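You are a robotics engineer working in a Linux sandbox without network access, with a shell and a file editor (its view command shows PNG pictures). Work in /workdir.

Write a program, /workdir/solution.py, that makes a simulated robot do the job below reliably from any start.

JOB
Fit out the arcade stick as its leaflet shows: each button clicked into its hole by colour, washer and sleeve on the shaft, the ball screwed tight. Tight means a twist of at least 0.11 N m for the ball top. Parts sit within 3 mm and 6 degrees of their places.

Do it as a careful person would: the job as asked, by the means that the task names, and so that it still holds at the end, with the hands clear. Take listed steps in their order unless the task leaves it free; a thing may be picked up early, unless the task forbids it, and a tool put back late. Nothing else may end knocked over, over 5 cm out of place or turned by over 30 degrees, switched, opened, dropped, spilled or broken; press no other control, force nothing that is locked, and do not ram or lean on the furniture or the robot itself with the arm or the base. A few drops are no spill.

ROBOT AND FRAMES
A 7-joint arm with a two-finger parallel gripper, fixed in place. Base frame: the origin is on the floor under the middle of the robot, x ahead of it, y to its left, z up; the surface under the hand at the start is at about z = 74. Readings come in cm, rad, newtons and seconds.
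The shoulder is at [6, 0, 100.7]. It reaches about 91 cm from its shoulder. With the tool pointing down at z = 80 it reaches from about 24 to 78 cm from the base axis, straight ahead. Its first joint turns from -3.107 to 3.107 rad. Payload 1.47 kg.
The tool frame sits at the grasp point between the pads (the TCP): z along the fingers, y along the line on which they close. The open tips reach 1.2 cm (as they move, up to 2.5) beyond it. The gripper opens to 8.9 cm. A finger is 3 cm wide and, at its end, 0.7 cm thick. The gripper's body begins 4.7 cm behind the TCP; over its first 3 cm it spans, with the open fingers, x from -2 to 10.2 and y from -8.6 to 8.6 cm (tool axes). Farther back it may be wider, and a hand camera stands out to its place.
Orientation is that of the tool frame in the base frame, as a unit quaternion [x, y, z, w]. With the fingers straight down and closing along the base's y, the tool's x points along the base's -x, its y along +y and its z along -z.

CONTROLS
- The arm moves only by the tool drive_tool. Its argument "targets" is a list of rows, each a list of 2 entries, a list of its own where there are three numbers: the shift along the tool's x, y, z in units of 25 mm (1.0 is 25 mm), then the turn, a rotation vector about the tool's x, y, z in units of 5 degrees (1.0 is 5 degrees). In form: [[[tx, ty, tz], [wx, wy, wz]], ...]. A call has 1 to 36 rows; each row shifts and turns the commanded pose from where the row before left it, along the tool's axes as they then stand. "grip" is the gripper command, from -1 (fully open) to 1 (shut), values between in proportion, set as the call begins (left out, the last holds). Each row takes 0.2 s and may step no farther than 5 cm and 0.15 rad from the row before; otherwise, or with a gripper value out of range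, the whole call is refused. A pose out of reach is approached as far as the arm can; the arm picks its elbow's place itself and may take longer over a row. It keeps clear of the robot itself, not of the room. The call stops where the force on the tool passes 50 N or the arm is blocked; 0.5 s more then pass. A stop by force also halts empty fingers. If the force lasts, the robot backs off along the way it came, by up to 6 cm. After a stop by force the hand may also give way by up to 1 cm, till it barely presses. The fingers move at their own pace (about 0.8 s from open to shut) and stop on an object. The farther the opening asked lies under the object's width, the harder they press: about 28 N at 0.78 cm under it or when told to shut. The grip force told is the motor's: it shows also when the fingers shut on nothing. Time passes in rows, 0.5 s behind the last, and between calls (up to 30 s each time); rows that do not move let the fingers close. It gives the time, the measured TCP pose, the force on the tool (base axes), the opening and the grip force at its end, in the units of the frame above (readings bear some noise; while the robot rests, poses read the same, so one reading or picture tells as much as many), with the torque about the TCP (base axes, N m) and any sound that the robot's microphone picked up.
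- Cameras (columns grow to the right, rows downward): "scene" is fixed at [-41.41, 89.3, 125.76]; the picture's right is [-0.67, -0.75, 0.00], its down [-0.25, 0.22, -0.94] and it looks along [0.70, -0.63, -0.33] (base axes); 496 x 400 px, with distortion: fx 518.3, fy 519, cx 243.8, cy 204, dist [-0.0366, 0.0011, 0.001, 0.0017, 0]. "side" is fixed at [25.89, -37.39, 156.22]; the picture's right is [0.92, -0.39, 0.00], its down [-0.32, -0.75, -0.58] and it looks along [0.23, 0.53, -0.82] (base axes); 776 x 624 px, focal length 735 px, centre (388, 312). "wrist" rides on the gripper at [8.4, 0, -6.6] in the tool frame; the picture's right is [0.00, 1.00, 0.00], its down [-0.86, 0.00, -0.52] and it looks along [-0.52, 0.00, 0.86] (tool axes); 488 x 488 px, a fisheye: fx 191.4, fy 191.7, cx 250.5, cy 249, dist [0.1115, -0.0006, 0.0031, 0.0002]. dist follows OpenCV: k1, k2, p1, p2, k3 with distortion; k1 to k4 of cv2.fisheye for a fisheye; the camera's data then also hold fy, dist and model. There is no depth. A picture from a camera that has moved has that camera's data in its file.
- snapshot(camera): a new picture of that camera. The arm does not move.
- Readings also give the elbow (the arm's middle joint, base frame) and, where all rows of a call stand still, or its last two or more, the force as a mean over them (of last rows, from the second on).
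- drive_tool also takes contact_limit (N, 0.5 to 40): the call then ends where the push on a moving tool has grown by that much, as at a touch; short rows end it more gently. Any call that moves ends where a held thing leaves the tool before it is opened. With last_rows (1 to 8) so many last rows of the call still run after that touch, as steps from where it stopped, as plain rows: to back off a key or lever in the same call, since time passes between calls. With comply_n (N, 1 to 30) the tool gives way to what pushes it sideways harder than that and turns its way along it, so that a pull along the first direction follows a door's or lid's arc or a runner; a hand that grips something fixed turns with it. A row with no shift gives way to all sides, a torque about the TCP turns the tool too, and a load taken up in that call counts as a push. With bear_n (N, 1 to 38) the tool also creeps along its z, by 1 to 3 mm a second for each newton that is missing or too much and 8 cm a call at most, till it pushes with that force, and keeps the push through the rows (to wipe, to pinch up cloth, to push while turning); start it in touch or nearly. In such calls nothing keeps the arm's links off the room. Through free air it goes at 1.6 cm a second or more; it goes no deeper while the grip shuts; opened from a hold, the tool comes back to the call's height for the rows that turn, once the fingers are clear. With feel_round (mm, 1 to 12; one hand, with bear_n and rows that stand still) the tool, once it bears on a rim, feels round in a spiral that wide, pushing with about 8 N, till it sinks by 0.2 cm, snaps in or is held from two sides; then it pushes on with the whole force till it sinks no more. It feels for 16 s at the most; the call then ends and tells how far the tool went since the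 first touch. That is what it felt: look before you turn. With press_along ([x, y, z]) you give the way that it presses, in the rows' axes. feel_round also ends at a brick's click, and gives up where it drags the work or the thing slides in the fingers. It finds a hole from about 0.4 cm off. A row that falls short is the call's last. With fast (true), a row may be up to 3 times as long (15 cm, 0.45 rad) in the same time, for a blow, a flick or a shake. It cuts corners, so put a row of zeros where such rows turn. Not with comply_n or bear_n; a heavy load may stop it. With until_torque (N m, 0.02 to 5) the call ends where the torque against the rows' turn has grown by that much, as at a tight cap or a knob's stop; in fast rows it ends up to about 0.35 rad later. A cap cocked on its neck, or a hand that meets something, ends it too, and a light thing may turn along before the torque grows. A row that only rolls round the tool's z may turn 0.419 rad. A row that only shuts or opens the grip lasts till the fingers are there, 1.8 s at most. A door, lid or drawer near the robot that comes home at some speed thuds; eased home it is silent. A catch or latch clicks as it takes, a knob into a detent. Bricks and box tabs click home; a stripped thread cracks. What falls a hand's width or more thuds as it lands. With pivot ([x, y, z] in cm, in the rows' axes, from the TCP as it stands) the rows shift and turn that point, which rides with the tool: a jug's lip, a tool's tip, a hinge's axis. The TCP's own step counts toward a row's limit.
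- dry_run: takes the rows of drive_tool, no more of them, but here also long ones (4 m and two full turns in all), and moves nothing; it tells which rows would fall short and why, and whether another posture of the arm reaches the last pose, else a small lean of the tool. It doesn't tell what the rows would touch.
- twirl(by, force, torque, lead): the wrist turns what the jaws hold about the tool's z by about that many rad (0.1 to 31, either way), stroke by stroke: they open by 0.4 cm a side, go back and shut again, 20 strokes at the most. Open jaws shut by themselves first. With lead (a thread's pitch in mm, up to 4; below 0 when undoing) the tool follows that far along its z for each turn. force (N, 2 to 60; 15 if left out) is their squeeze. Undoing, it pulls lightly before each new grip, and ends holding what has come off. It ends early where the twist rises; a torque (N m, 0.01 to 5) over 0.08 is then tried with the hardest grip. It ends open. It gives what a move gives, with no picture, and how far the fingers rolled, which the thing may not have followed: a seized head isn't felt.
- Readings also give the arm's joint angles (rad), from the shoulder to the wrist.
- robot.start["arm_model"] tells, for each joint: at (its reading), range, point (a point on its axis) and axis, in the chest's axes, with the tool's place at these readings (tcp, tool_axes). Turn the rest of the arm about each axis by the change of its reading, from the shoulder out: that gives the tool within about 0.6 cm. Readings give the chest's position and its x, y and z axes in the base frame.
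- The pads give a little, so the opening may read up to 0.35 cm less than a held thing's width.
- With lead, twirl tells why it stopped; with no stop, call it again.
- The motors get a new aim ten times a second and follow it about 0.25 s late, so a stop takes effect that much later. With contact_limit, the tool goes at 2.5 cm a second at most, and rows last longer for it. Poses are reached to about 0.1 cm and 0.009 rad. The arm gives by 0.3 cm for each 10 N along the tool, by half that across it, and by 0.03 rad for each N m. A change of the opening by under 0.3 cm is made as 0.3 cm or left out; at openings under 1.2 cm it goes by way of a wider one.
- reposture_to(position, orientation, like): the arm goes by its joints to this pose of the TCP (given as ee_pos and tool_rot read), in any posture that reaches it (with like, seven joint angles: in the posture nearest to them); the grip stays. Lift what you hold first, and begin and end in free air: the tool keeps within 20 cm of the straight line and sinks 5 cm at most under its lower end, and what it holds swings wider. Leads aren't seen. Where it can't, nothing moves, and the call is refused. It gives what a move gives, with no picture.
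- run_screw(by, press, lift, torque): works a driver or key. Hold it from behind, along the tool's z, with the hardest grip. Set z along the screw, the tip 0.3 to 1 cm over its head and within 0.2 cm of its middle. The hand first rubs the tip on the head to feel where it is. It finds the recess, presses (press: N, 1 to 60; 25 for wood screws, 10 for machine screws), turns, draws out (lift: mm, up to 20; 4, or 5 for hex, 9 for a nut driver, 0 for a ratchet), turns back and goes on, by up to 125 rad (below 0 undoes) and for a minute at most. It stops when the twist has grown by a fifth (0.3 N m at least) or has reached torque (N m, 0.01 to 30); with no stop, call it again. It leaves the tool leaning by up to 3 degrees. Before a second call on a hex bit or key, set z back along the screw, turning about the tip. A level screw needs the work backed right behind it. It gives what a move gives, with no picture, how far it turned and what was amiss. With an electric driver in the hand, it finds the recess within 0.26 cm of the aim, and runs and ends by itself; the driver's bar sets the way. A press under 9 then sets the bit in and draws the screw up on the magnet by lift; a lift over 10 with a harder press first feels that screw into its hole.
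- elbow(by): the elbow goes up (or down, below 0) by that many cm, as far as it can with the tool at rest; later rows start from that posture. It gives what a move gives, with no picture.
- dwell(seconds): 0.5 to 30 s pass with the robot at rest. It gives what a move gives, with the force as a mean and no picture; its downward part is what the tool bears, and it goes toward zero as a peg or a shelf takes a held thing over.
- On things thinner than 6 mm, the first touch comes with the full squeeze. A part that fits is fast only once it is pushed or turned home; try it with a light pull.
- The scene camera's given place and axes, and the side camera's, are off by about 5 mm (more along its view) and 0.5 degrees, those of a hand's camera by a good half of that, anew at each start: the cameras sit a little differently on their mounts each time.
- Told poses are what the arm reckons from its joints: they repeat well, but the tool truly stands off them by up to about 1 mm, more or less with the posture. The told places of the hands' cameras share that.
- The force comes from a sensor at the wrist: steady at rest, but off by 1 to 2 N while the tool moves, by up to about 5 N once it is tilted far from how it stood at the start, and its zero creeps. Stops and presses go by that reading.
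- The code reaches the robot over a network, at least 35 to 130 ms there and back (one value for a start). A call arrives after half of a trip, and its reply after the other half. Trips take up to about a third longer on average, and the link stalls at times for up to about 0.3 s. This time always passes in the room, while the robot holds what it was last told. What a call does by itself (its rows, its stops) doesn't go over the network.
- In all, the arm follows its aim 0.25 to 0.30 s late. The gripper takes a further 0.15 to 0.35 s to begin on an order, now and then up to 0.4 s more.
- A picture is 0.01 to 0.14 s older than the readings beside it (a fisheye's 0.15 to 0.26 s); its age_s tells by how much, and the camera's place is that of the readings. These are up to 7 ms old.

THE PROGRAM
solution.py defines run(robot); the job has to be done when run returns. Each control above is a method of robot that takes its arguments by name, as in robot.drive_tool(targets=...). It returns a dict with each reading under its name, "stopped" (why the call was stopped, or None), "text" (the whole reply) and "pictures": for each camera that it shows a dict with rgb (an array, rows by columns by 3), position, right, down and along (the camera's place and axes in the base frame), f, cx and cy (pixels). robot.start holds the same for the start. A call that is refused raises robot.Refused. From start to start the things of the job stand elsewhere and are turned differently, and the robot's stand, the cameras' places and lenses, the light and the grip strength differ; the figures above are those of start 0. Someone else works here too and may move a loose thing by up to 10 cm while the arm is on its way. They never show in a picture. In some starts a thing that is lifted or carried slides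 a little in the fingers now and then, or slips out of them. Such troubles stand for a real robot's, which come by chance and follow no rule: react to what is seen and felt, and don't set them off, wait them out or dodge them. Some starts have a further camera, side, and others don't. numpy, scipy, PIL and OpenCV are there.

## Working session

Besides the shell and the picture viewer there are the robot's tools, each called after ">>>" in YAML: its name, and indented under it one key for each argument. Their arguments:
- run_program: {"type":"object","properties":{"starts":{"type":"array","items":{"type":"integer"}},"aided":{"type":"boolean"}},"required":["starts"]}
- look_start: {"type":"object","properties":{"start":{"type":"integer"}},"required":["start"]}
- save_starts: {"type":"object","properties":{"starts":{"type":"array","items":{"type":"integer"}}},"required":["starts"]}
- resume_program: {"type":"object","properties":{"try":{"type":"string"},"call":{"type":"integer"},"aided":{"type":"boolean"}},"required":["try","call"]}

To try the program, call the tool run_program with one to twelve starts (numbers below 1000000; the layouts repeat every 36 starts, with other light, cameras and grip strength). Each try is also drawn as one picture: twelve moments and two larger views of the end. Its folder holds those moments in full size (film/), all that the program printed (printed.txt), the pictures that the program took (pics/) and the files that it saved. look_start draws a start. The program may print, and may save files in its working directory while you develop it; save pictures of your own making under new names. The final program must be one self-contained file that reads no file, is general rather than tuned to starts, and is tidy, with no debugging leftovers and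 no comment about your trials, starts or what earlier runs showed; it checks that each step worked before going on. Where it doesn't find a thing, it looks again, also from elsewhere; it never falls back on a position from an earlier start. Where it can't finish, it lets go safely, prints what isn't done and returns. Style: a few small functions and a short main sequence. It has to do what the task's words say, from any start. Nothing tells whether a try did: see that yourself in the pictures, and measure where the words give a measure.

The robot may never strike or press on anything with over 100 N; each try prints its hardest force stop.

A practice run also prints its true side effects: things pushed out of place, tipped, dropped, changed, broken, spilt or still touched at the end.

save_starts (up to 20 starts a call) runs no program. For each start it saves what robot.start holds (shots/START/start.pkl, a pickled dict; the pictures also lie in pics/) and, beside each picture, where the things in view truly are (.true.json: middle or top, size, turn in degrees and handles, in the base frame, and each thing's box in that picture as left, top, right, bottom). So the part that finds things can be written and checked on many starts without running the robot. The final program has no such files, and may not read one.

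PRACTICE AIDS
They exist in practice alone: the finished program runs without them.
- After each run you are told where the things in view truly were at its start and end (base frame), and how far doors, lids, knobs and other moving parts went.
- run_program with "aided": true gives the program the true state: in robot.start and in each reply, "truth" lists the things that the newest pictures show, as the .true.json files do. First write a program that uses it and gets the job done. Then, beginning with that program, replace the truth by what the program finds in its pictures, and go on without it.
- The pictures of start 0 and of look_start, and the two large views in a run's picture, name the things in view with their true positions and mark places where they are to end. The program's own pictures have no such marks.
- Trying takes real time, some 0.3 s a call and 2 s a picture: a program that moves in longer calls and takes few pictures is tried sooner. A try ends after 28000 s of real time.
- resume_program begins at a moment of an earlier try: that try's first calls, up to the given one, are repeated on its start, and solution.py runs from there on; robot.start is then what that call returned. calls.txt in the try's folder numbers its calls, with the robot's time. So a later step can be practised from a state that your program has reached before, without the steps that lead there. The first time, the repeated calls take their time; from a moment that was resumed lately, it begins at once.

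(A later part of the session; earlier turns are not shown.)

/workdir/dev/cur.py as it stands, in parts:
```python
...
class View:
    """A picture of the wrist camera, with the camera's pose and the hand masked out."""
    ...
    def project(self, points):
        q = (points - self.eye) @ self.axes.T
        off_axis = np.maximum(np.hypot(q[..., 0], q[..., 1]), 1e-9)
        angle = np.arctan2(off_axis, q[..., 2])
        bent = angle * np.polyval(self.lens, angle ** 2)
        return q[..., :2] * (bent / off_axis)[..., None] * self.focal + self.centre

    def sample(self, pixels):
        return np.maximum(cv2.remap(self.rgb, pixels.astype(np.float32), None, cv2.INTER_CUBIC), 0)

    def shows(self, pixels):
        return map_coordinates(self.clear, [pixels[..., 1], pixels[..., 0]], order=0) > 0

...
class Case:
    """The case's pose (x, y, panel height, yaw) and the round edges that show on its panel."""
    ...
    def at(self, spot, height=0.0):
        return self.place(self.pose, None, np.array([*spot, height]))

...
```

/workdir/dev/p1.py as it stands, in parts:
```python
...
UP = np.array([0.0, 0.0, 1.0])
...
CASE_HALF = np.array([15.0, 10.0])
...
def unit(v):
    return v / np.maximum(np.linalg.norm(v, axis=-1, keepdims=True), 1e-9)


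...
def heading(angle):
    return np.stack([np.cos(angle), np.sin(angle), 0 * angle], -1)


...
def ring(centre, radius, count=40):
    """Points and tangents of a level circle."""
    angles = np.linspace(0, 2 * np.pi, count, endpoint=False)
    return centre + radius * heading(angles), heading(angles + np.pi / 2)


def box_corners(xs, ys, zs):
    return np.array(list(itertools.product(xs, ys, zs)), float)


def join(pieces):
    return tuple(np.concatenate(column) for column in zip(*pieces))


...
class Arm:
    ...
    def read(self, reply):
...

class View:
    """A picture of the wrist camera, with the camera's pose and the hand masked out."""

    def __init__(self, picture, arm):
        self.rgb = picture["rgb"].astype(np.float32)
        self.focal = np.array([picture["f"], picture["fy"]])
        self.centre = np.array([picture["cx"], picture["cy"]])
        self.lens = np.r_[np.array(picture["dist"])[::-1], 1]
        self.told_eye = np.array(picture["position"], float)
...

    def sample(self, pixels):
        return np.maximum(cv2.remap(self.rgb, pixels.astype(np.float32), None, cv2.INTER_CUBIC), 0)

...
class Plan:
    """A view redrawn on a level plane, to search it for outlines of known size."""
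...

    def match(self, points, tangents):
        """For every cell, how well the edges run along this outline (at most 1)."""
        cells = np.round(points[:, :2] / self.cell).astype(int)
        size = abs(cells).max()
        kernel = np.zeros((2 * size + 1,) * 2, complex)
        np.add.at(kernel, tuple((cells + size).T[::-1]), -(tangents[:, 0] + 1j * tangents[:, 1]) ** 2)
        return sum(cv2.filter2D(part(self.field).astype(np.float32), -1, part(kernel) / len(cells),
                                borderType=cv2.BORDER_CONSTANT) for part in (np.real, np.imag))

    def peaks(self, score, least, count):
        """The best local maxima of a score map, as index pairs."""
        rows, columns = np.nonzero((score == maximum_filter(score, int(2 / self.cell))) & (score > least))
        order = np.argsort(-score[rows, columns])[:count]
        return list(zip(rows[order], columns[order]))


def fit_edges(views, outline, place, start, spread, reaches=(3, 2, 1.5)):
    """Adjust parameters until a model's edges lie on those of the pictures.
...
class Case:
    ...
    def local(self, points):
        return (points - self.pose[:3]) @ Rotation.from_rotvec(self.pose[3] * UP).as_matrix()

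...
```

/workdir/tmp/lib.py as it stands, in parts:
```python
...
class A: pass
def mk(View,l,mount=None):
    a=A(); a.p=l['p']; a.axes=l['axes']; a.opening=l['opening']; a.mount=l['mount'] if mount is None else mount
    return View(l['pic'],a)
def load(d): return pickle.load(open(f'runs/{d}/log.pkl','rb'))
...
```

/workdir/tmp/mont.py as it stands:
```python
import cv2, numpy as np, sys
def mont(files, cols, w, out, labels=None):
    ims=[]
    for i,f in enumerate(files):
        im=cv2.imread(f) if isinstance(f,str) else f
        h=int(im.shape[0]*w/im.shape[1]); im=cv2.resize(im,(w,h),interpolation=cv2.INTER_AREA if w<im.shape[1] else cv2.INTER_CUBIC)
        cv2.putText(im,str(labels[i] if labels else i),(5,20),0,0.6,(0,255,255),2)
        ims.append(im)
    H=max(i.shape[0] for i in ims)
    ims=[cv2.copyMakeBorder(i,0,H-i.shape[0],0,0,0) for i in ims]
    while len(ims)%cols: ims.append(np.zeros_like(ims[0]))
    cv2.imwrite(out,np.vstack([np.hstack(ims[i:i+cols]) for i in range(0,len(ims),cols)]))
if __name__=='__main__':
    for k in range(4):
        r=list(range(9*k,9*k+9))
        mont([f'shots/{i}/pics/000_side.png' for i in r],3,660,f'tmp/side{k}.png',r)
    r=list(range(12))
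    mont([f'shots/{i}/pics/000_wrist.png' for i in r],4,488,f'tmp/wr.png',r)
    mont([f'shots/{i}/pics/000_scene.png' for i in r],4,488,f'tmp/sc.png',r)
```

View /workdir/tmp/a.png

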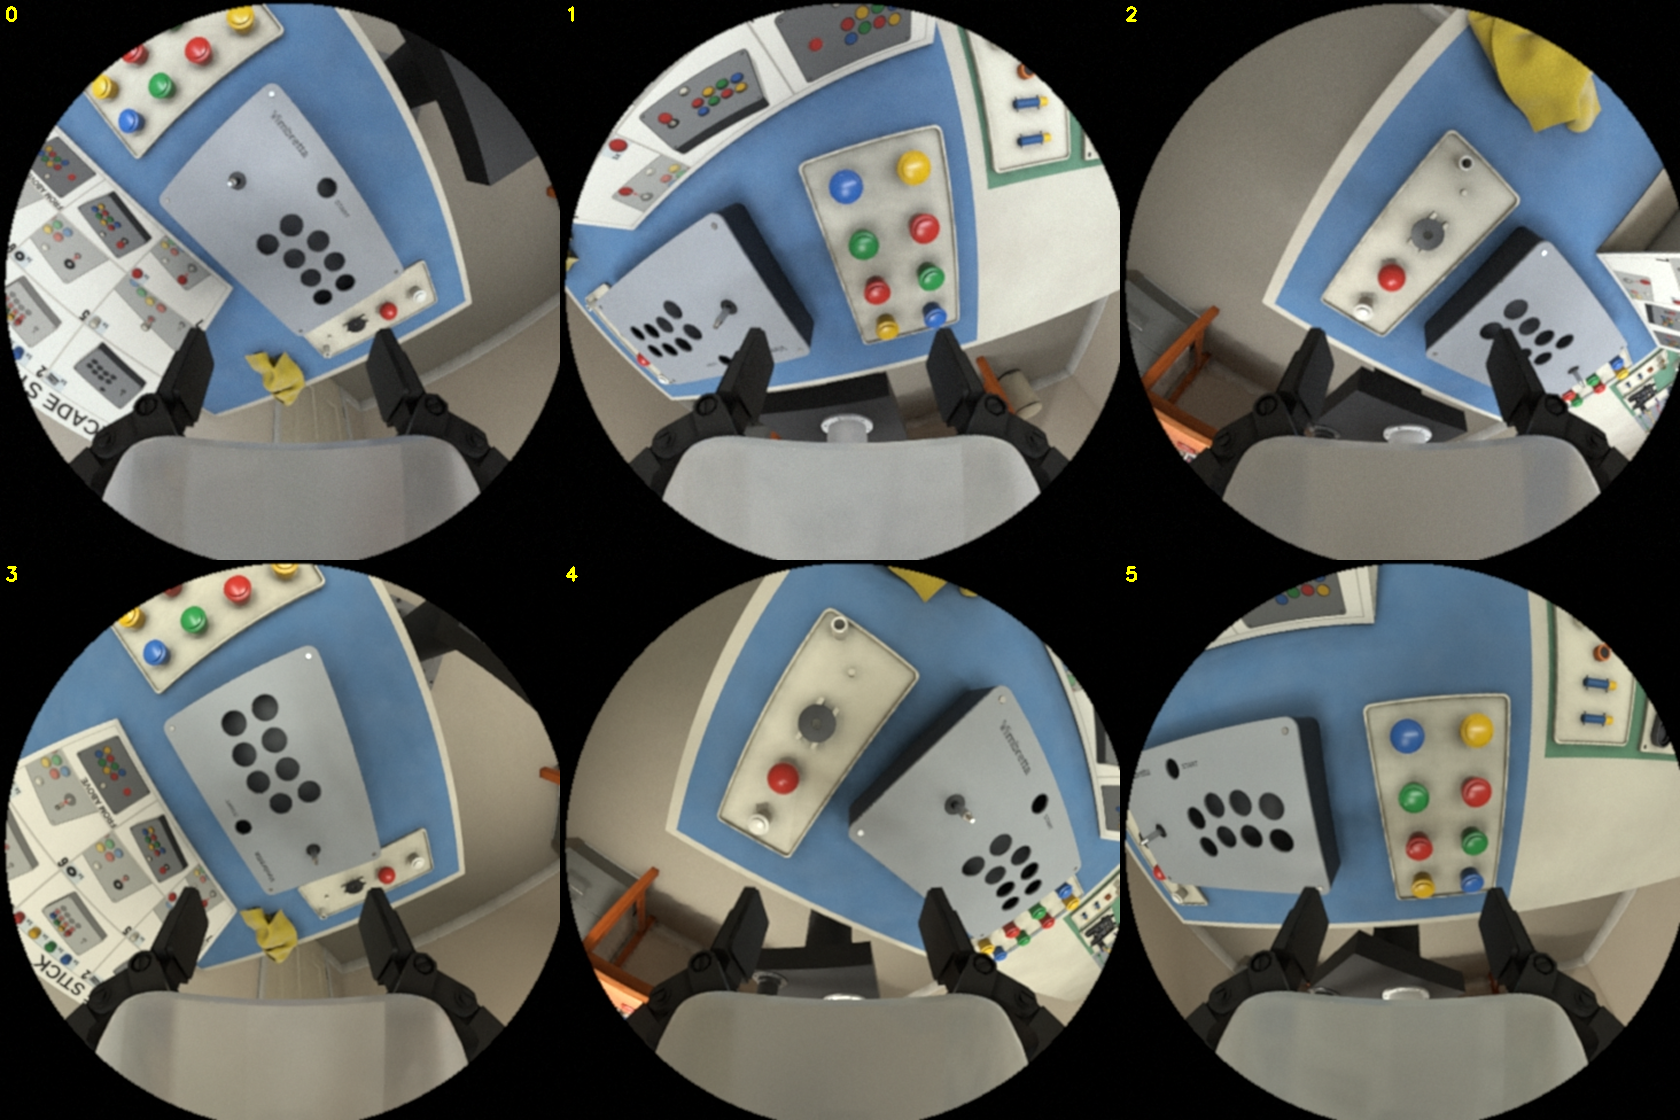

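```bash
cd /workdir && cat > tmp/lay.py <<'E'
import json,glob,numpy as np
def things(s):
    T={}
    for f in glob.glob(f'/workdir/shots/{s}/pics/*.true.json'):
        d=json.load(open(f))
        for o in (d if isinstance(d,list) else d['things']): T[(o['name'],tuple(o['centre']))]=o
    return list(T.values())
if __name__=='__main__':
  for s in range(36):
    T=things(s); g=lambda n:[o for o in T if o['name']==n]
    c=g('arcade stick case')[0]; b=np.arctan2(c['centre'][1],c['centre'][0]-6); a=np.radians(c['yaw'])
    if np.sin(b-a)<0: a+=np.pi
    R=np.array([[np.cos(a),-np.sin(a)],[np.sin(a),np.cos(a)]])
    loc=lambda o:((np.array(o['centre'][:2])-c['centre'][:2])@R).round(0).astype(int).tolist()
    r=lambda o:int(np.hypot(o['centre'][0]-6,o['centre'][1]))
    B=[o for o in T if 'arcade button' in o['name']]
    sl=g('shaft sleeve')
    print(s,r(c),int(c['yaw']),'btn',np.min([loc(o) for o in B],0),np.max([loc(o) for o in B],0),min(map(r,B)),max(map(r,B)),'wh',*[(loc(o),r(o)) for o in g('small white button')],'sl',*[(loc(o),r(o),o['centre'][2],o['tilt']) for o in sl])
E
python3 tmp/lay.py; python3 -c "
import sys; sys.path.insert(0,'tmp')
from lay import *
for s in (4,20): print([o for o in things(s) if o['name'] in ('shaft sleeve','lever tray')])
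print(set(o['name'] for s in range(36) for o in things(s)))"
```

```text
0 48 -97 btn [ 24 -11] [35 10] 32 52 wh ([-22, -17], 51) sl ([-25, 4], 66, 75.6, 0)
1 43 93 btn [ 25 -13] [33  7] 35 55 wh ([-24, -11], 44) sl ([-25, 10], 61, 75.6, 0)
2 44 -91 btn [ 25 -12] [32  8] 32 52 wh ([-22, -12], 47) sl ([-23, 4], 60, 75.6, 0)
3 46 -91 btn [ 25 -15] [32  5] 25 45 wh ([-23, -15], 53) sl ([-23, 3], 64, 75.6, 0)
4 53 -52 btn [23 -7] [34 13] 38 58 wh ([-23, -14], 59) sl ([-33, 8], 80, 74.6, 90)
5 46 -87 btn [ 21 -15] [32  5] 32 52 wh ([-24, -13], 47) sl ([-31, 6], 66, 75.2, 0)
6 55 -33 btn [ 20 -18] [32  3] 39 58 wh ([-27, -8], 59) sl ([-31, 14], 79, 75.2, 0)
7 52 -92 btn [ 26 -14] [34  6] 31 51 wh ([-22, -16], 55) sl ([-24, 4], 69, 75.6, 0)
8 45 -89 btn [ 24 -15] [31  4] 25 45 wh ([-25, -14], 53) sl ([-32, 6], 70, 75.2, 0)
9 39 -86 btn [ 23 -15] [29  4] 27 47 wh ([-27, -11], 44) sl ([-25, 10], 59, 75.6, 0)
10 54 -46 btn [ 23 -14] [30  5] 40 61 wh ([-26, -16], 51) sl ([-28, 1], 66, 75.6, 0)
11 50 -86 btn [ 22 -17] [30  3] 30 50 wh ([-26, -13], 55) sl ([-20, 6], 65, 75.6, 0)
12 54 -43 btn [ 24 -12] [32  8] 38 58 wh ([-24, -11], 59) sl ([-24, 6], 72, 75.6, 0)
13 59 -52 btn [ 24 -12] [33  8] 42 62 wh ([-22, -17], 59) sl ([-28, 4], 77, 75.6, 0)
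14 48 -87 btn [ 23 -12] [31  7] 31 51 wh ([-25, -11], 55) sl ([-21, 6], 64, 75.6, 0)
15 61 -41 btn [ 21 -18] [30  2] 42 62 wh ([-27, -14], 62) sl ([-21, 6], 75, 75.6, 0)
16 46 -86 btn [ 22 -15] [29  5] 34 54 wh ([-27, -13], 47) sl ([-29, 4], 62, 75.6, 0)
17 62 -48 btn [ 25 -11] [34  9] 44 63 wh ([-23, -16], 66) sl ([-19, 1], 75, 75.6, 0)
18 64 -50 btn [ 23 -10] [32 10] 48 68 wh ([-23, -16], 66) sl ([-21, 6], 80, 75.6, 0)
19 46 -83 btn [ 20 -19] [30  1] 31 52 wh ([-26, -15], 44) sl ([-27, 6], 61, 75.6, 0)
20 45 -99 btn [22 -8] [33 13] 31 51 wh ([-23, -15], 51) sl ([-33, 1], 68, 74.6, 90)
21 60 -48 btn [ 25 -13] [34  7] 39 58 wh ([-22, -18], 63) sl ([-19, 0], 71, 75.6, 0)
22 51 97 btn [ 24 -16] [32  4] 31 50 wh ([-25, -10], 60) sl ([-27, 10], 75, 75.6, 0)
23 41 -103 btn [22 -6] [35 14] 26 47 wh ([-21, -18], 49) sl ([-28, -2], 62, 75.6, 0)
24 59 -44 btn [ 23 -14] [31  5] 41 61 wh ([-25, -13], 62) sl ([-27, 9], 80, 75.6, 0)
25 46 -91 btn [ 26 -13] [34  7] 32 53 wh ([-22, -14], 47) sl ([-19, 5], 59, 75.6, 0)
26 45 -90 btn [ 27 -13] [34  6] 33 53 wh ([-22, -13], 47) sl ([-26, 7], 65, 75.6, 0)
27 57 -98 btn [25 -8] [33 11] 37 57 wh ([-21, -18], 62) sl ([-27, 3], 78, 75.6, 0)
28 65 -46 btn [ 23 -16] [31  4] 47 67 wh ([-23, -16], 62) sl ([-21, 4], 77, 75.6, 0)
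29 60 -35 btn [ 20 -19] [30  1] 42 62 wh ([-27, -10], 62) sl ([-28, 7], 76, 75.6, 0)
30 56 -41 btn [ 25 -15] [32  5] 44 64 wh ([-24, -11], 55) sl ([-19, 10], 70, 75.6, 0)
31 59 -40 btn [ 25 -17] [32  2] 38 58 wh ([-25, -14], 63) sl ([-23, 5], 75, 75.6, 0)
32 59 -35 btn [ 23 -19] [31  1] 42 62 wh ([-27, -9], 62) sl ([-28, 10], 79, 75.6, 0)
33 64 -49 btn [ 23 -14] [31  5] 41 61 wh ([-22, -17], 66) sl ([-23, 4], 81, 75.6, 0)
34 60 -43 btn [ 27 -14] [36  6] 43 63 wh ([-23, -13], 62) sl ([-25, 8], 79, 75.6, 0)
35 59 -46 btn [ 24 -16] [33  4] 37 56 wh ([-23, -16], 63) sl ([-19, 5], 75, 75.6, 0)
[{'name': 'shaft sleeve', 'centre': [10.8, 80.7, 74.6], 'size': [1.4, 1.4, 2.4], 'yaw': -165.0, 'tilt': 90, 'foot_top_z': [73.7, 75.6], 'box': [149, 187, 155, 194]}, {'name': 'lever tray', 'centre': [6.4, 65.8, 74.6], 'size': [11.0, 26.4, 1.2], 'yaw': -45.0, 'tilt': 0, 'foot_top_z': [74.0, 75.2], 'box': [57, 193, 168, 245]}]
[{'name': 'shaft sleeve', 'centre': [53.8, 49.3, 74.6], 'size': [1.4, 1.4, 2.4], 'yaw': -147.0, 'tilt': 90, 'foot_top_z': [73.7, 75.6], 'box': [65, 345, 78, 364]}, {'name': 'lever tray', 'centre': [46.0, 42.0, 74.6], 'size': [11.0, 26.4, 1.2], 'yaw': -90.0, 'tilt': 0, 'foot_top_z': [74.0, 75.2], 'box': [53, 292, 241, 394]}]
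{'arcade stick case', 'lever tray', 'duster', 'leaflet', 'battery cell', 'green arcade button', 'yellow arcade button', 'red arcade button', 'ball top', 'shaft sleeve', 'dust washer', 'button tray', 'small white button', 'blue arcade button'}
```

```bash
cd /workdir && cat > tmp/t13.py <<'E'
from lib import *
import cur as M
from cur import *
from lay import things
import collections
def startview(s):
    st=pickle.load(open(f'shots/{s}/start.pkl','rb')); a=A(); a.p=np.array(st['ee_pos']); a.axes=Rotation.from_quat(st['tool_rot']).as_matrix(); a.opening=st['opening']; a.mount=np.zeros(6)
    return View(st['pictures']['wrist'],a)
if __name__=='__main__':
  S=collections.defaultdict(list)
  for s in range(36):
    v=startview(s); T=json.load(open(f'shots/{s}/pics/000_wrist.true.json')); T=T if isinstance(T,list) else T['things']
    c=[o for o in things(s) if o['name']=='arcade stick case'][0]; case=Case(); case.pose=np.array([*c['centre'][:2],79.8,np.radians(c['yaw'])])
    def col(P):
        px=v.project(P); ok=v.shows(px)
        return np.median(np.log(v.sample(px[None])[0][ok]+12),0) if ok.mean()>.5 else None
    ref=col(np.array([case.at((x,-6)) for x in range(-12,12)]))
    if ref is None: continue
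    S['panel'].append(ref)
    m=col(np.array([case.at((x,-15),-5.8) for x in range(-12,12)]))
    if m is not None: S['mat'].append(m-ref)
    for o in T:
        if o['name'] in('leaflet','arcade stick case'): continue
        b=o['box']; 
        if b[2]-b[0]<9: continue
        x,y=(b[0]+b[2])//2,(b[1]+b[3])//2
        if v.clear[y,x]: S[o['name']].append(np.median(np.log(v.rgb[y-3:y+4,x-3:x+4].reshape(-1,3)+12),0)-ref)
  for k,a in S.items():
    a=np.array(a); f=np.c_[a[:,0]-a[:,1],a[:,2]-a[:,1],a.mean(1)]
    print(k.ljust(22),len(a),np.percentile(f,[3,50,97],axis=0).T.round(2).tolist())
E
python3 tmp/t13.py
```

```text
Traceback (most recent call last):
  File "/workdir/tmp/t13.py", line 24, in <module>
    b=o['box'];
      ~^^^^^^^
KeyError: 'box'
```

```bash
cd /workdir && sed -i "s/if o\['name'\] in('leaflet','arcade stick case'): continue/if o['name'] in('leaflet','arcade stick case') or 'box' not in o: continue/" tmp/t13.py && python3 tmp/t13.py; python3 -c "
import json; T=json.load(open('shots/4/pics/000_wrist.true.json')); print(T if not isinstance(T,list) else [o for o in T if o['name'] in ('leaflet','duster') or 'box' not in o])" | cut -c1-900
```

```text
panel                  33 [[-0.04, 0.02, 0.09], [-0.08, -0.01, 0.05], [4.93, 5.16, 5.31]]
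mat                    33 [[-0.26, -0.25, -0.1], [0.11, 0.21, 0.23], [-0.44, -0.29, -0.23]]
dust washer            32 [[0.02, 0.03, 0.06], [-0.09, -0.05, -0.01], [-1.15, -1.03, -0.89]]
red arcade button      66 [[0.54, 0.7, 0.85], [-0.16, -0.07, -0.04], [-0.64, -0.34, -0.11]]
yellow arcade button   64 [[0.09, 0.17, 0.2], [-0.96, -0.72, -0.5], [-0.35, -0.1, 0.11]]
green arcade button    64 [[-0.62, -0.49, -0.37], [-0.5, -0.39, -0.31], [-0.63, -0.37, -0.17]]
blue arcade button     61 [[-0.38, -0.27, -0.2], [0.26, 0.34, 0.4], [-0.45, -0.27, -0.05]]
small white button     28 [[-0.02, 0.03, 0.05], [-0.08, -0.06, -0.03], [0.03, 0.23, 0.39]]
ball top               31 [[0.92, 1.01, 1.06], [-0.16, -0.13, -0.1], [-0.75, -0.64, -0.43]]
lever tray             15 [[0.11, 0.91, 1.05], [-0.17, -0.13, -0.11], [-0.8, -0.64, -0.2]]
duster                 1 [[0.15, 0.15, 0.15], [-0.95, -0.95, -0.95], [-0.44, -0.44, -0.44]]
shaft sleeve           22 [[-0.01, 0.05, 0.07], [-0.12, -0.1, 0.06], [-0.38, -0.2, 0.03]]
button tray            15 [[0.03, 0.05, 0.86], [-0.12, -0.11, -0.09], [-0.42, 0.07, 0.19]]
battery cell           10 [[-0.21, -0.08, -0.01], [0.0, 0.1, 0.15], [-0.43, -0.31, -0.24]]
{'time_s': 0.0, 'things': [{'name': 'arcade stick case', 'centre': [24.9, 50.1, 78.7], 'size': [30.0, 20.0, 9.4], 'yaw': -52.0, 'tilt': 0, 'foot_top_z': [74.0, 83.4], 'box': [211, 196, 374, 332]}, {'name': 'dust washer', 'centre': [8.6, 68.0, 75.3], 'size': [3.8, 3.6, 0.2], 'yaw': -45.0, 'tilt': 0, 'foot_top_z': [75.2, 75.4], 'box': [378, 194, 396, 214]}, {'name': 'shaft sleeve', 'centre': [10.8, 80.7, 74.6], 'size': [1.4, 1.4, 2.4], 'yaw': -165.0, 'tilt': 90, 'foot_top_z': [73.7, 75.6], 'box': [419, 211, 432, 221]}, {'name': 'red arcade button', 'centre': [49.3, 29.6, 75.8], 'size': [3.3, 3.3, 2.9], 'yaw':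 -39.0, 'tilt': 0, 'foot_top_z': [74.4, 77.3], 'box': [206, 330, 218, 342]}, {'name': 'yellow arcade button', 'centre': [35.9, 24.0, 75.8], 'size': [3.3, 3.3, 2.9], 'yaw': -39.0, 'tilt': 0, 'foot_top_z': [74.4, 77.3], 'box': [183, 298, 192, 313]}, {'name': 'green arcade button', 'centr
```

```bash
cd /workdir && cp dev/p2.py dev/p2_old.py && cat > dev/p2.py <<'E'


# ---------------------------------------------------------------- the parts

@dataclass(frozen=True)
class Shape:
    """A round part. Heights count along its axis from where the fingers take it."""
    profile: tuple      # (radius, height), from the bottom up
    overlap: float      # how far the finger tips reach past the grip
    rims: tuple = ()    # (radius, height) of edges that show inside the outline

    @property
    def width(self):
        return 2 * max(radius for radius, _ in self.profile)

    @property
    def bottom(self):
        return self.profile[0][1]

    @property
    def top(self):
        return self.profile[-1][1]

    def radius_at(self, heights):
        return np.interp(heights, *np.array(self.profile).T[::-1], left=0, right=0)

    def rests(self):
        """The ways it can rest, in groups: its axes and the height of its centre."""
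        if self is BALL:
            return [([UP], -self.bottom)]
        if self is WASHER:
            return [([UP], -self.bottom), ([UP], RAIL_HEIGHT - self.bottom)]
        lying = heading(np.arange(0, 2 * np.pi, np.pi / 10))
        if self is SLEEVE:
            return [([UP], -self.bottom), (lying[:10], self.width / 2)]
        return [([UP], -self.bottom), ([-UP], self.top), (unit(lying + 0.1 * UP), self.width / 2)]

    def outline(self, eye):
        """Points and tangents of the edges seen from `eye`, all in the part's own frame."""
        if self is BALL:
            radius, distance = self.width / 2, np.linalg.norm(eye)
            circle = ring(UP * radius ** 2 / distance, radius * np.sqrt(1 - (radius / distance) ** 2))
            return tuple(vectors @ frame_round(eye).T for vectors in circle)
        pieces = [ring(height * UP, radius) for radius, height in self.profile if radius]
        heights = np.arange(self.bottom + 0.3, self.top - 0.2, 0.15)
        heights = heights[self.radius_at(heights + 0.1) == self.radius_at(heights - 0.1)]
        radii = self.radius_at(heights)
        spread = np.arccos(radii / np.maximum(np.hypot(*eye[:2]), radii))
        for side in (-spread, spread):
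            points = radii[:, None] * heading(np.arctan2(eye[1], eye[0]) + side) + heights[:, None] * UP
            pieces.append((points, 0 * points + UP))
        outer = sum(len(points) for points, _ in pieces)
        points, tangents = join(pieces + [ring(height * UP, radius) for radius, height in self.rims])
        steps = np.arange(-4, 4, 0.06)
        probes = points[:, None] + unit(eye - points)[:, None] * steps[:, None]
        solid = np.hypot(probes[..., 0], probes[..., 1]) < self.radius_at(probes[..., 2]) - 0.015
        solid[outer:, steps < 0.15] = False
        seen = ~solid.any(1)
        return points[seen], tangents[seen]


def button_shape(radius):
    return Shape(((radius - 0.3, -2.08), (radius - 0.18, -1.9), (radius - 0.18, -0.08), (radius, -0.05),
                  (radius, 0.11), (radius - 0.34, 0.3), (radius - 0.34, 0.58), (0, 0.8)), 0.5)


BUTTON, SMALL_BUTTON = button_shape(1.66), button_shape(1.35)
WASHER = Shape(((1.9, -0.08), (1.9, 0.08)), 0.35)
SLEEVE = Shape(((0.7, -1.2), (0.7, 1.2)), 0.2, ((0.48, 1.2), (0.48, -1.2)))
BALL = Shape(((1.0, -1.45), (1.75, 0.0), (0, 1.75)), 0.8)
RAIL_HEIGHT = 1.0


@dataclass(frozen=True)
class Kind:
    """A part of the kit; its tint is log red/green, blue/green and brightness against the panel."""
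    name: str
    shape: Shape
    tint: tuple


RED = Kind("red button", BUTTON, (0.85, -0.1, -0.4))
YELLOW = Kind("yellow button", BUTTON, (0.17, -0.8, -0.15))
GREEN = Kind("green button", BUTTON, (-0.52, -0.4, -0.4))
BLUE = Kind("blue button", BUTTON, (-0.32, 0.38, -0.3))
WHITE = Kind("white button", SMALL_BUTTON, (0.03, -0.05, 0.15))
DUST_WASHER = Kind("dust washer", WASHER, (0.03, -0.05, -0.9))
SHAFT_SLEEVE = Kind("shaft sleeve", SLEEVE, (0.04, -0.08, -0.3))
BALL_TOP = Kind("ball top", BALL, (0.9, -0.1, -0.5))
KINDS = [RED, YELLOW, GREEN, BLUE, WHITE, DUST_WASHER, SHAFT_SLEEVE, BALL_TOP]


@dataclass
class Part:
    kind: Kind
    centre: np.ndarray
    axis: np.ndarray
    score: float = 0.0

    def outline(self, eye):
        own = frame_round(self.axis)
        points, tangents = self.kind.shape.outline((eye - self.centre) @ own)
        return self.centre + points @ own.T, tangents @ own.T

    def fitted(self, views, spread, frame=np.eye(3), reaches=(3, 2, 1.5)):
        """The part as it best fits the views; `spread` bounds its shifts and turns in `frame`."""
        own = frame_round(self.axis)

        def pose(x):
            return self.centre + frame @ x[:3], Rotation.from_rotvec(frame @ x[3:]).as_matrix() @ own

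        def outline(x, view):
            centre, axes = pose(x)
            return self.kind.shape.outline((view.eye - centre) @ axes)

        def place(x, view, points):
            centre, axes = pose(x)
            return centre + points @ axes.T

        x, shares = fit_edges(views, outline, place, np.zeros(6), np.array(spread), reaches)
        centre, axes = pose(x)
        return Part(self.kind, centre, axes[:, 2], shares.min())


def spot_parts(view, case, level):
    """Everything in a view that looks like a part resting at about that level."""
    drop = view.eye[2] - level - 1.5
    plan = Plan(view, view.eye - drop * UP, drop, drop / 180)
    on_case = (abs(case.local(view.crossing(plan.points, case.pose[2]))[..., :2]) < CASE_HALF).all(2)
    parts, matches = [], {}
    for kind in KINDS:
        shape = kind.shape
        size = int(0.6 * shape.width / plan.cell)
        off = (tint(cv2.blur(plan.log, (size, size)) - case.colour) - kind.tint) / [0.25, 0.25, 0.6]
        likeness = np.exp(-(off ** 2).sum(2) ** 2 / 4) * (on_case == (level > case.table + 3))
        for group, (axes, height) in enumerate(shape.rests()):
            centre = np.r_[view.eye[:2], level + height]
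            outlines = [Part(kind, centre, axis).outline(view.eye) for axis in axes]
            if (shape, group) not in matches:
                matches[shape, group] = np.array([
                    plan.match(view.crossing(points, level + 1.5) - view.eye, tangents)
                    for points, tangents in outlines])
            score = matches[shape, group].max(0) * likeness
            for cell in plan.peaks(score, 0.4, 5):
                best = matches[shape, group][(slice(None), *cell)].argmax()
                found = view.crossing(plan.points[cell], outlines[best][0][:, 2].mean())
                parts.append(Part(kind, np.r_[found[:2], centre[2]], axes[best], score[cell]))
    return parts
E
python3 - <<'E'
import re
s=open('/workdir/dev/p1.py').read()
s=s.replace('''def box_corners(''','''def frame_round(axis):
    """Some set of axes whose third one is `axis`."""
    axis = unit(axis)
    first = unit(np.cross(np.eye(3)[abs(axis).argmin()], axis))
    return np.column_stack([first, np.cross(axis, first), axis])


def box_corners(''')
s=s.replace('''    def sample(self, pixels):''','''    def crossing(self, points, height):
        """Where the sight lines through these points cross a level plane."""
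        rays = points - self.eye
        return self.eye + rays * (height - self.eye[2]) / rays[..., 2:]

    def sample(self, pixels):''')
s=s.replace('''        return sum(cv2.filter2D(part(self.field).astype(np.float32), -1, part(kernel) / len(cells),''','''        kernel /= (tangents[:, :2] ** 2).sum()
        return sum(cv2.filter2D(part(self.field).astype(np.float32), -1, part(kernel),''')
s=s.replace('''class View:''','''def tint(log_rgb):
    red, green, blue = np.moveaxis(log_rgb, -1, 0)
    return np.stack([red - green, blue - green, (red + green + blue) / 3], -1)


class View:''')
open('/workdir/dev/p1.py','w').write(s)
E
cat dev/p1.py dev/p2.py > dev/cur.py
cat > tmp/t14.py <<'E'
from lib import *
import cur as M
from cur import *
NM={'red arcade button':RED,'yellow arcade button':YELLOW,'green arcade button':GREEN,'blue arcade button':BLUE,'small white button':WHITE,'dust washer':DUST_WASHER,'shaft sleeve':SHAFT_SLEEVE,'ball top':BALL_TOP}
def setup(s):
    L=load(f'007_start{s}'); x=pickle.load(open(f'tmp/best{s}.pkl','rb')); case=Case(); case.pose=x[:4]
    v=mk(View,[l for l in L if l['tag']=='calib'][2],x[4:])
    case.colour=np.median(np.log(v.sample(v.project(np.array([[case.at((a,-6)) for a in range(-12,12)]])))[0]+12),0)
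    return L,x,case
if __name__=='__main__':
  for s in (1,2,13):
    L,x,case=setup(s)
    for l in [l for l in L if l['tag']=='survey'][1:]+[l for l in L if l['tag']=='nadir'][-4:-1]:
        v=mk(View,l,x[4:]); t=time.time(); P=spot_parts(v,case,case.table+.3); t=time.time()-t; out=[];bad=[]
        for o in l['truth']:
            if o['name'] in NM and np.hypot(*(v.eye-o['centre'])[:2])<v.eye[2]-76 and o['centre'][2]<78:
                c=[p for p in P if p.kind is NM[o['name']] and np.hypot(*(p.centre-o['centre'])[:2])<1]
                out.append(NM[o['name']].name[:5]+':'+'/'.join(f'{p.score:.2f}{"u" if p.axis[2]>.9 else "i" if p.axis[2]<-.9 else "l"}' for p in c)); P=[p for p in P if not any(p is q for q in c)]
        print(s,l['tag'],f'{t:.1f}s',' '.join(out)); print('     false:',' '.join(f'{p.kind.name[:8]}:{p.score:.2f}{"u" if p.axis[2]>.9 else "i" if p.axis[2]<-.9 else "l"}' for p in sorted(P,key=lambda p:-p.score)[:7]),len(P))
E
python3 tmp/t14.py
```

```text
1 survey 1.0s red b:0.91u/0.91i/0.67l/0.66l yello:0.52u/0.63l green:0.87u/0.71l/0.70l blue :0.97u/0.97i/0.70l/0.69l blue :0.52u/0.46i/0.68l green:0.95u/0.91i/0.72l red b:0.91u/0.70l yello:0.95u/0.95i/0.70l
     false: red butt:0.94i green bu:0.93i ball top:0.91u ball top:0.91u green bu:0.68l red butt:0.67l white bu:0.67l 29
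1 survey 0.9s dust :0.80u/0.76u shaft:0.54u/0.43l white:0.76u/0.62l ball :0.94u
     false: red butt:0.90u red butt:0.88i white bu:0.77i red butt:0.68l shaft sl:0.65u white bu:0.63l white bu:0.62l 20
1 nadir 1.0s dust :0.93u/0.93u white:0.88u/0.82i/0.64l/0.61l ball :0.94u
     false: red butt:0.86u red butt:0.85i red butt:0.67l red butt:0.65l shaft sl:0.57u white bu:0.57l white bu:0.56l 13
1 nadir 0.9s dust :0.90u/0.91u shaft:0.62u/0.54l ball :0.94u
     false: red butt:0.90u red butt:0.90i red butt:0.69l red butt:0.68l white bu:0.64l shaft sl:0.59u white bu:0.55l 17
1 nadir 1.0s shaft:0.53l ball :0.85u
     false: red butt:0.82u red butt:0.77i red butt:0.68l white bu:0.67l white bu:0.60l white bu:0.55l shaft sl:0.54u 19
2 survey 1.0s dust :0.61u/0.56u shaft:0.72u/0.47l white:0.77u/0.66l ball :0.92u
     false: red butt:0.88u red butt:0.83i white bu:0.81i red butt:0.68l shaft sl:0.67u white bu:0.64l yellow b:0.63l 27
2 survey 0.9s red b:0.94u/0.93i/0.70l/0.65l yello:0.75u/0.72l green:0.85u/0.87i/0.69l blue :0.98u/0.96i/0.66l/0.66l blue :0.72u/0.61l green:0.95u/0.91i/0.70l red b:0.93u/0.71l/0.70l yello:0.96u/0.95i/0.68l/0.67l
     false: red butt:0.93i ball top:0.92u ball top:0.92u yellow b:0.79i white bu:0.76l blue but:0.75i white bu:0.74l 26
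2 nadir 1.0s dust :0.91u/0.93u shaft:0.51u/0.71l white:0.90u/0.87i/0.64l/0.61l ball :0.97u
     false: red butt:0.91u red butt:0.90i red butt:0.68l red butt:0.66l shaft sl:0.62u white bu:0.59l white bu:0.57l 15
2 nadir 1.0s dust :0.89u/0.92u shaft:0.64u ball :0.96u
     false: red butt:0.94u red butt:0.93i red butt:0.67l shaft sl:0.64l blue but:0.57l white bu:0.57l white bu:0.55l 22
2 nadir 1.0s shaft:0.46u/0.45l ball :0.94u
     false: red butt:0.91u red butt:0.85i red butt:0.66l white bu:0.66l yellow b:0.55l white bu:0.55l white bu:0.53l 21
13 survey 0.9s dust :0.89u/0.88u shaft:0.82u white:0.73u/0.50i/0.59l ball :0.96u
     false: red butt:0.95u red butt:0.95i white bu:0.73i red butt:0.70l red butt:0.70l white bu:0.68l shaft sl:0.67l 19
13 survey 0.9s red b:0.91u/0.94i/0.69l/0.67l yello:0.74u/0.70l/0.67l green:0.88u/0.72l/0.69l/0.69l blue :0.98u/0.97i/0.69l/0.69l blue :0.65u/0.70l green:0.95u/0.91i/0.69l/0.63l red b:0.88u/0.70l yello:0.94u/0.94i/0.70l
     false: green bu:0.92i ball top:0.91u red butt:0.90i ball top:0.86u yellow b:0.82i blue but:0.77i white bu:0.74l 30
13 nadir 1.0s dust :0.91u/0.89u white:0.86u/0.82i/0.63l/0.57l ball :0.98u
     false: red butt:0.94u red butt:0.93i shaft sl:0.88u red butt:0.69l red butt:0.68l shaft sl:0.64l white bu:0.63l 21
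13 nadir 1.0s dust :0.93u/0.92u shaft:0.80u/0.59l ball :0.96u
     false: red butt:0.95u red butt:0.94i red butt:0.69l white bu:0.67l white bu:0.54l white bu:0.52l white bu:0.51l 17
13 nadir 0.9s shaft:0.71u ball :0.91u
     false: red butt:0.86u red butt:0.84i red butt:0.69l white bu:0.59l white bu:0.55l shaft sl:0.54l white bu:0.54l 25
```

```bash
cd /workdir && cat > tmp/t15.py <<'E'
from t14 import *
def draw(v,P,size=600):
    im=cv2.resize(v.rgb[...,::-1].astype(np.uint8),None,fx=2,fy=2,interpolation=cv2.INTER_CUBIC)
    for p in P:
        c={WHITE:(255,0,255),SHAFT_SLEEVE:(0,0,255)}.get(p.kind,(0,255,0))
        for q in v.project(p.outline(v.eye)[0]): cv2.circle(im,(int(2*q[0]+1),int(2*q[1]+1)),1,c,-1)
        q=v.project(p.centre)*2; cv2.putText(im,f'{p.score*100:.0f}',(int(q[0])+14,int(q[1])),0,.6,c,2)
    return im[:640,170:810]
if __name__=='__main__':
  ims=[]
  for s in (1,2,13):
    L,x,case=setup(s)
    for l in [l for l in L if l['tag']=='survey'][1:]:
        v=mk(View,l,x[4:]); P=spot_parts(v,case,case.table+.3)
        ims.append(draw(v,[p for p in P if p.kind in(WHITE,SHAFT_SLEEVE) and p.score>.55]))
  mont(ims,3,600,'tmp/a.png')
E
python3 tmp/t15.py
```

```text
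(no output)
```

View /workdir/tmp/a.png

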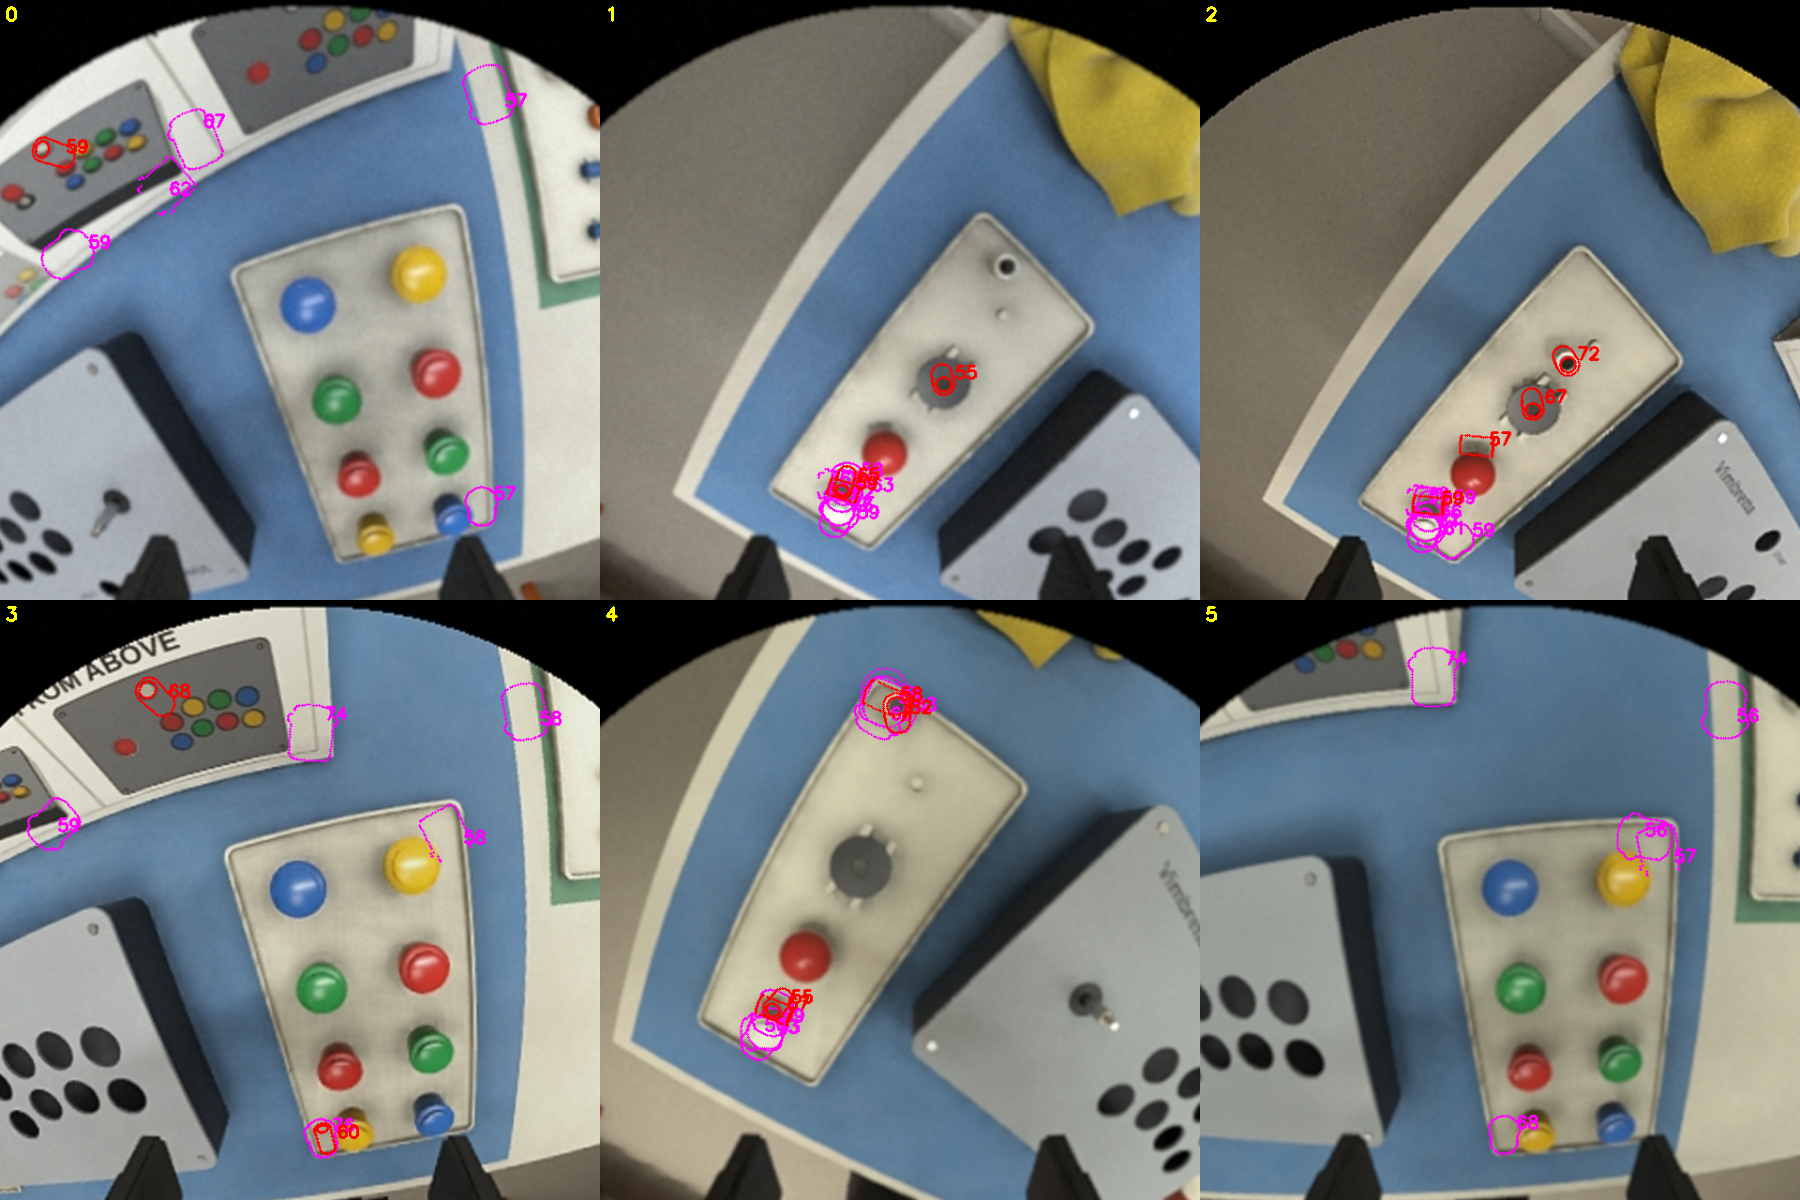

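```bash
cd /workdir && python3 - <<'E'
s=open('/workdir/dev/p2.py').read()
s=s.replace('''    rims: tuple = ()    # (radius, height) of edges that show inside the outline
''','''    bore: float = 0.0   # radius of a dark bore, if it has one
''')
a=s.index('        pieces = [ring(height * UP, radius) for radius, height in self.profile if radius]'); b=s.index('def button_shape')
s=s[:a]+'''        mouth = np.sign(eye[2]) * self.top if self.bore and abs(unit(eye)[2]) > 0.35 else None
        pieces = [ring(height * UP, radius) for radius, height in self.profile if radius and height != mouth]
        heights = np.arange(self.bottom + 0.3, self.top - 0.2, 0.15)
        heights = heights[self.radius_at(heights + 0.1) == self.radius_at(heights - 0.1)]
        radii = self.radius_at(heights)
        spread = np.arccos(radii / np.maximum(np.hypot(*eye[:2]), radii))
        for side in (-spread, spread):
            points = radii[:, None] * heading(np.arctan2(eye[1], eye[0]) + side) + heights[:, None] * UP
            pieces.append((points, 0 * points + UP))
        points, tangents = join(pieces)
        probes = points[:, None] + unit(eye - points)[:, None] * np.arange(-4, 4, 0.06)[:, None]
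        solid = np.hypot(probes[..., 0], probes[..., 1]) < self.radius_at(probes[..., 2]) - 0.015
        contour = points[~solid.any(1)], tangents[~solid.any(1)]
        return contour if mouth is None else join([contour, ring(mouth * UP, self.bore)])


'''+s[b:]
s=s.replace("0.2, ((0.48, 1.2), (0.48, -1.2)))","0.2, 0.48)")
s=s.replace('''        size = int(0.6 * shape.width / plan.cell)
        off = (tint(cv2.blur(plan.log, (size, size)) - case.colour) - kind.tint) / [0.25, 0.25, 0.6]
''','''        around = tint(plan.mean(0.75 * shape.width) - case.colour)
        off = (around - kind.tint) / [0.25, 0.25, 0.55]
''')
s=s.replace('''            score = matches[shape, group].max(0) * likeness
''','''            score = matches[shape, group].max(0) * likeness
            if shape.bore and group == 0:
                score *= np.clip((plan.mean(1.4) - plan.mean(0.5)).mean(2) / 0.4, 0, 1)
''')
s=s.replace("(0.04, -0.08, -0.3)","(0.02, -0.06, -0.35)")
open('/workdir/dev/p2.py','w').write(s)
s=open('/workdir/dev/p1.py').read()
s=s.replace('''    def match(self, points, tangents):''','''    def mean(self, width):
        """The log colour, averaged over squares of that width."""
        return cv2.blur(self.log, (int(width / self.cell) | 1,) * 2)

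    def match(self, points, tangents):''')
open('/workdir/dev/p1.py','w').write(s)
E
cat dev/p1.py dev/p2.py > dev/cur.py
cat > tmp/t16.py <<'E'
from t14 import *
def tag(p): return "u" if p.axis[2]>.9 else "i" if p.axis[2]<-.9 else "l"
if __name__=='__main__':
 for s in (1,2,13):
  L,x,case=setup(s)
  for l in [l for l in L if l['tag']=='survey'][1:]:
    v=mk(View,l,x[4:]); P=spot_parts(v,case,case.table+.3)
    def true(p): return any(NM.get(o['name']) is p.kind and np.hypot(*(p.centre-o['centre'])[:2])<1 for o in l['truth'])
    print(s,' '.join(f'{p.kind.name[:3]}{p.score:.2f}{"" if true(p) else "X"}' for p in P if tag(p)=='u'))
  for i,l in enumerate(L):
    if l['tag']=='nadir' and (i>len(L)-19 or 'red' in l['kind']):
        v=mk(View,l,x[4:]); w=mk(View,L[i+1],x[4:]); P=[p for p in spot_parts(v,case,case.table+.3) if np.hypot(*(p.centre-l['centre'])[:2])<1.2]
        t=time.time(); F=[p.fitted([v,w],[.5,.5,.5,.02,.02,.02] if tag(p)=='u' else [.5,.5,.5,.15,.15,.15]) for p in P]; t=time.time()-t
        print('  ',l['kind'][:10],f'{t:.1f}s',' '.join(f'{p.kind.name[:3]}{tag(p)} {p.score:.2f}>{f.score:.2f} z{f.centre[2]-case.table:.2f}' for p,f in zip(P,F) if f.score>.3))
E
python3 tmp/t16.py
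```

```text
1 red0.92 red0.90 yel0.87 yel0.50 yel0.46X gre0.93 gre0.88 blu0.97 blu0.52 whi0.44X whi0.42X sha0.76X sha0.68X sha0.49X bal0.92X bal0.91X
1 red0.88X whi0.76 whi0.41X dus0.79 dus0.75 sha0.91 sha0.40X bal0.94
   red arcade 0.3s redu 0.99>0.61 z2.36 redi 0.97>0.44 z0.76 redl 0.67>0.32 z1.80 redl 0.65>0.43 z1.86 balu 0.98>0.50 z1.71
   red arcade 0.3s redu 0.99>0.77 z2.58 redi 0.98>0.50 z1.04 redl 0.67>0.37 z1.64 redl 0.66>0.39 z2.02 balu 0.98>0.42 z1.92
   small whit 0.2s whiu 0.88>0.44 z2.59 whii 0.82>0.35 z1.25 whil 0.64>0.31 z1.18
   dust washe 0.1s dusu 0.90>0.47 z1.28 dusu 0.90>0.44 z1.28 shal 0.49>0.43 z0.46
   shaft slee 0.1s shau 0.69>0.62 z1.71 shal 0.53>0.39 z0.66
   ball top 0.3s redu 0.80>0.61 z2.57 redi 0.79>0.37 z1.03 redl 0.70>0.36 z2.28 redl 0.70>0.37 z2.00 redl 0.70>0.40 z1.86 balu 0.94>0.72 z1.95
2 red0.85X whi0.77 whi0.44X dus0.55 dus0.42X dus0.51 dus0.40X sha0.97 sha0.61X bal0.92
2 red0.95 red0.93 yel0.95 yel0.68 gre0.93 gre0.83 blu0.98 blu0.72 whi0.43X whi0.41X sha0.74X sha0.65X sha0.43X sha0.42X bal0.95X bal0.92X
   red arcade 0.2s redu 0.99>0.77 z2.62 redi 0.97>0.47 z1.14 redl 0.63>0.33 z2.19 redl 0.63>0.44 z1.72 balu 0.99>0.40 z1.96
   red arcade 0.2s redu 0.99>0.81 z2.56 redi 0.97>0.64 z1.06 redl 0.64>0.31 z2.07 redl 0.63>0.44 z1.63 balu 0.98>0.47 z1.93
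   small whit 0.2s whiu 0.90>0.69 z2.65 whii 0.87>0.51 z1.12 whil 0.64>0.49 z1.83 whil 0.61>0.43 z1.67
   dust washe 0.1s dusu 0.87>0.97 z1.52 dusu 0.90>1.00 z1.53 shal 0.49>0.51 z0.74 shal 0.47>0.44 z1.10
   shaft slee 0.1s shau 0.79>0.86 z1.42 shal 0.44>0.38 z0.62
   ball top 0.2s redu 0.85>0.62 z2.56 redi 0.84>0.43 z0.99 redl 0.70>0.33 z1.81 redl 0.69>0.38 z1.98 balu 0.96>0.80 z1.92
13 red0.93X whi0.73 whi0.52X whi0.51X dus0.88 dus0.87 sha0.95 bal0.96
13 red0.92 red0.88 yel0.87 yel0.74 gre0.95 gre0.88 blu0.98 blu0.65 whi0.46X whi0.42X sha0.70X sha0.69X bal0.91X bal0.86X
   red arcade 0.2s redu 0.99>0.72 z2.49 redi 0.96>0.42 z0.94 redl 0.64>0.40 z1.74 balu 0.98>0.40 z1.81
   red arcade 0.2s redu 0.98>0.78 z2.43 redi 0.96>0.53 z0.87 balu 0.97>0.45 z1.77
   small whit 0.2s whiu 0.86>0.41 z2.54 whil 0.63>0.32 z1.31 whil 0.63>0.34 z1.73 whil 0.57>0.33 z2.08
   dust washe 0.1s dusu 0.93>0.97 z1.38 dusu 0.91>0.97 z1.38 shal 0.44>0.40 z0.92
   shaft slee 0.2s whiu 0.44>0.48 z2.16 whii 0.42>0.42 z1.82 whil 0.57>0.36 z2.13 shau 0.95>0.48 z1.70
   ball top 0.2s redu 0.93>0.66 z2.71 redi 0.92>0.41 z1.18 redl 0.69>0.35 z1.72 balu 0.97>0.70 z2.09
```

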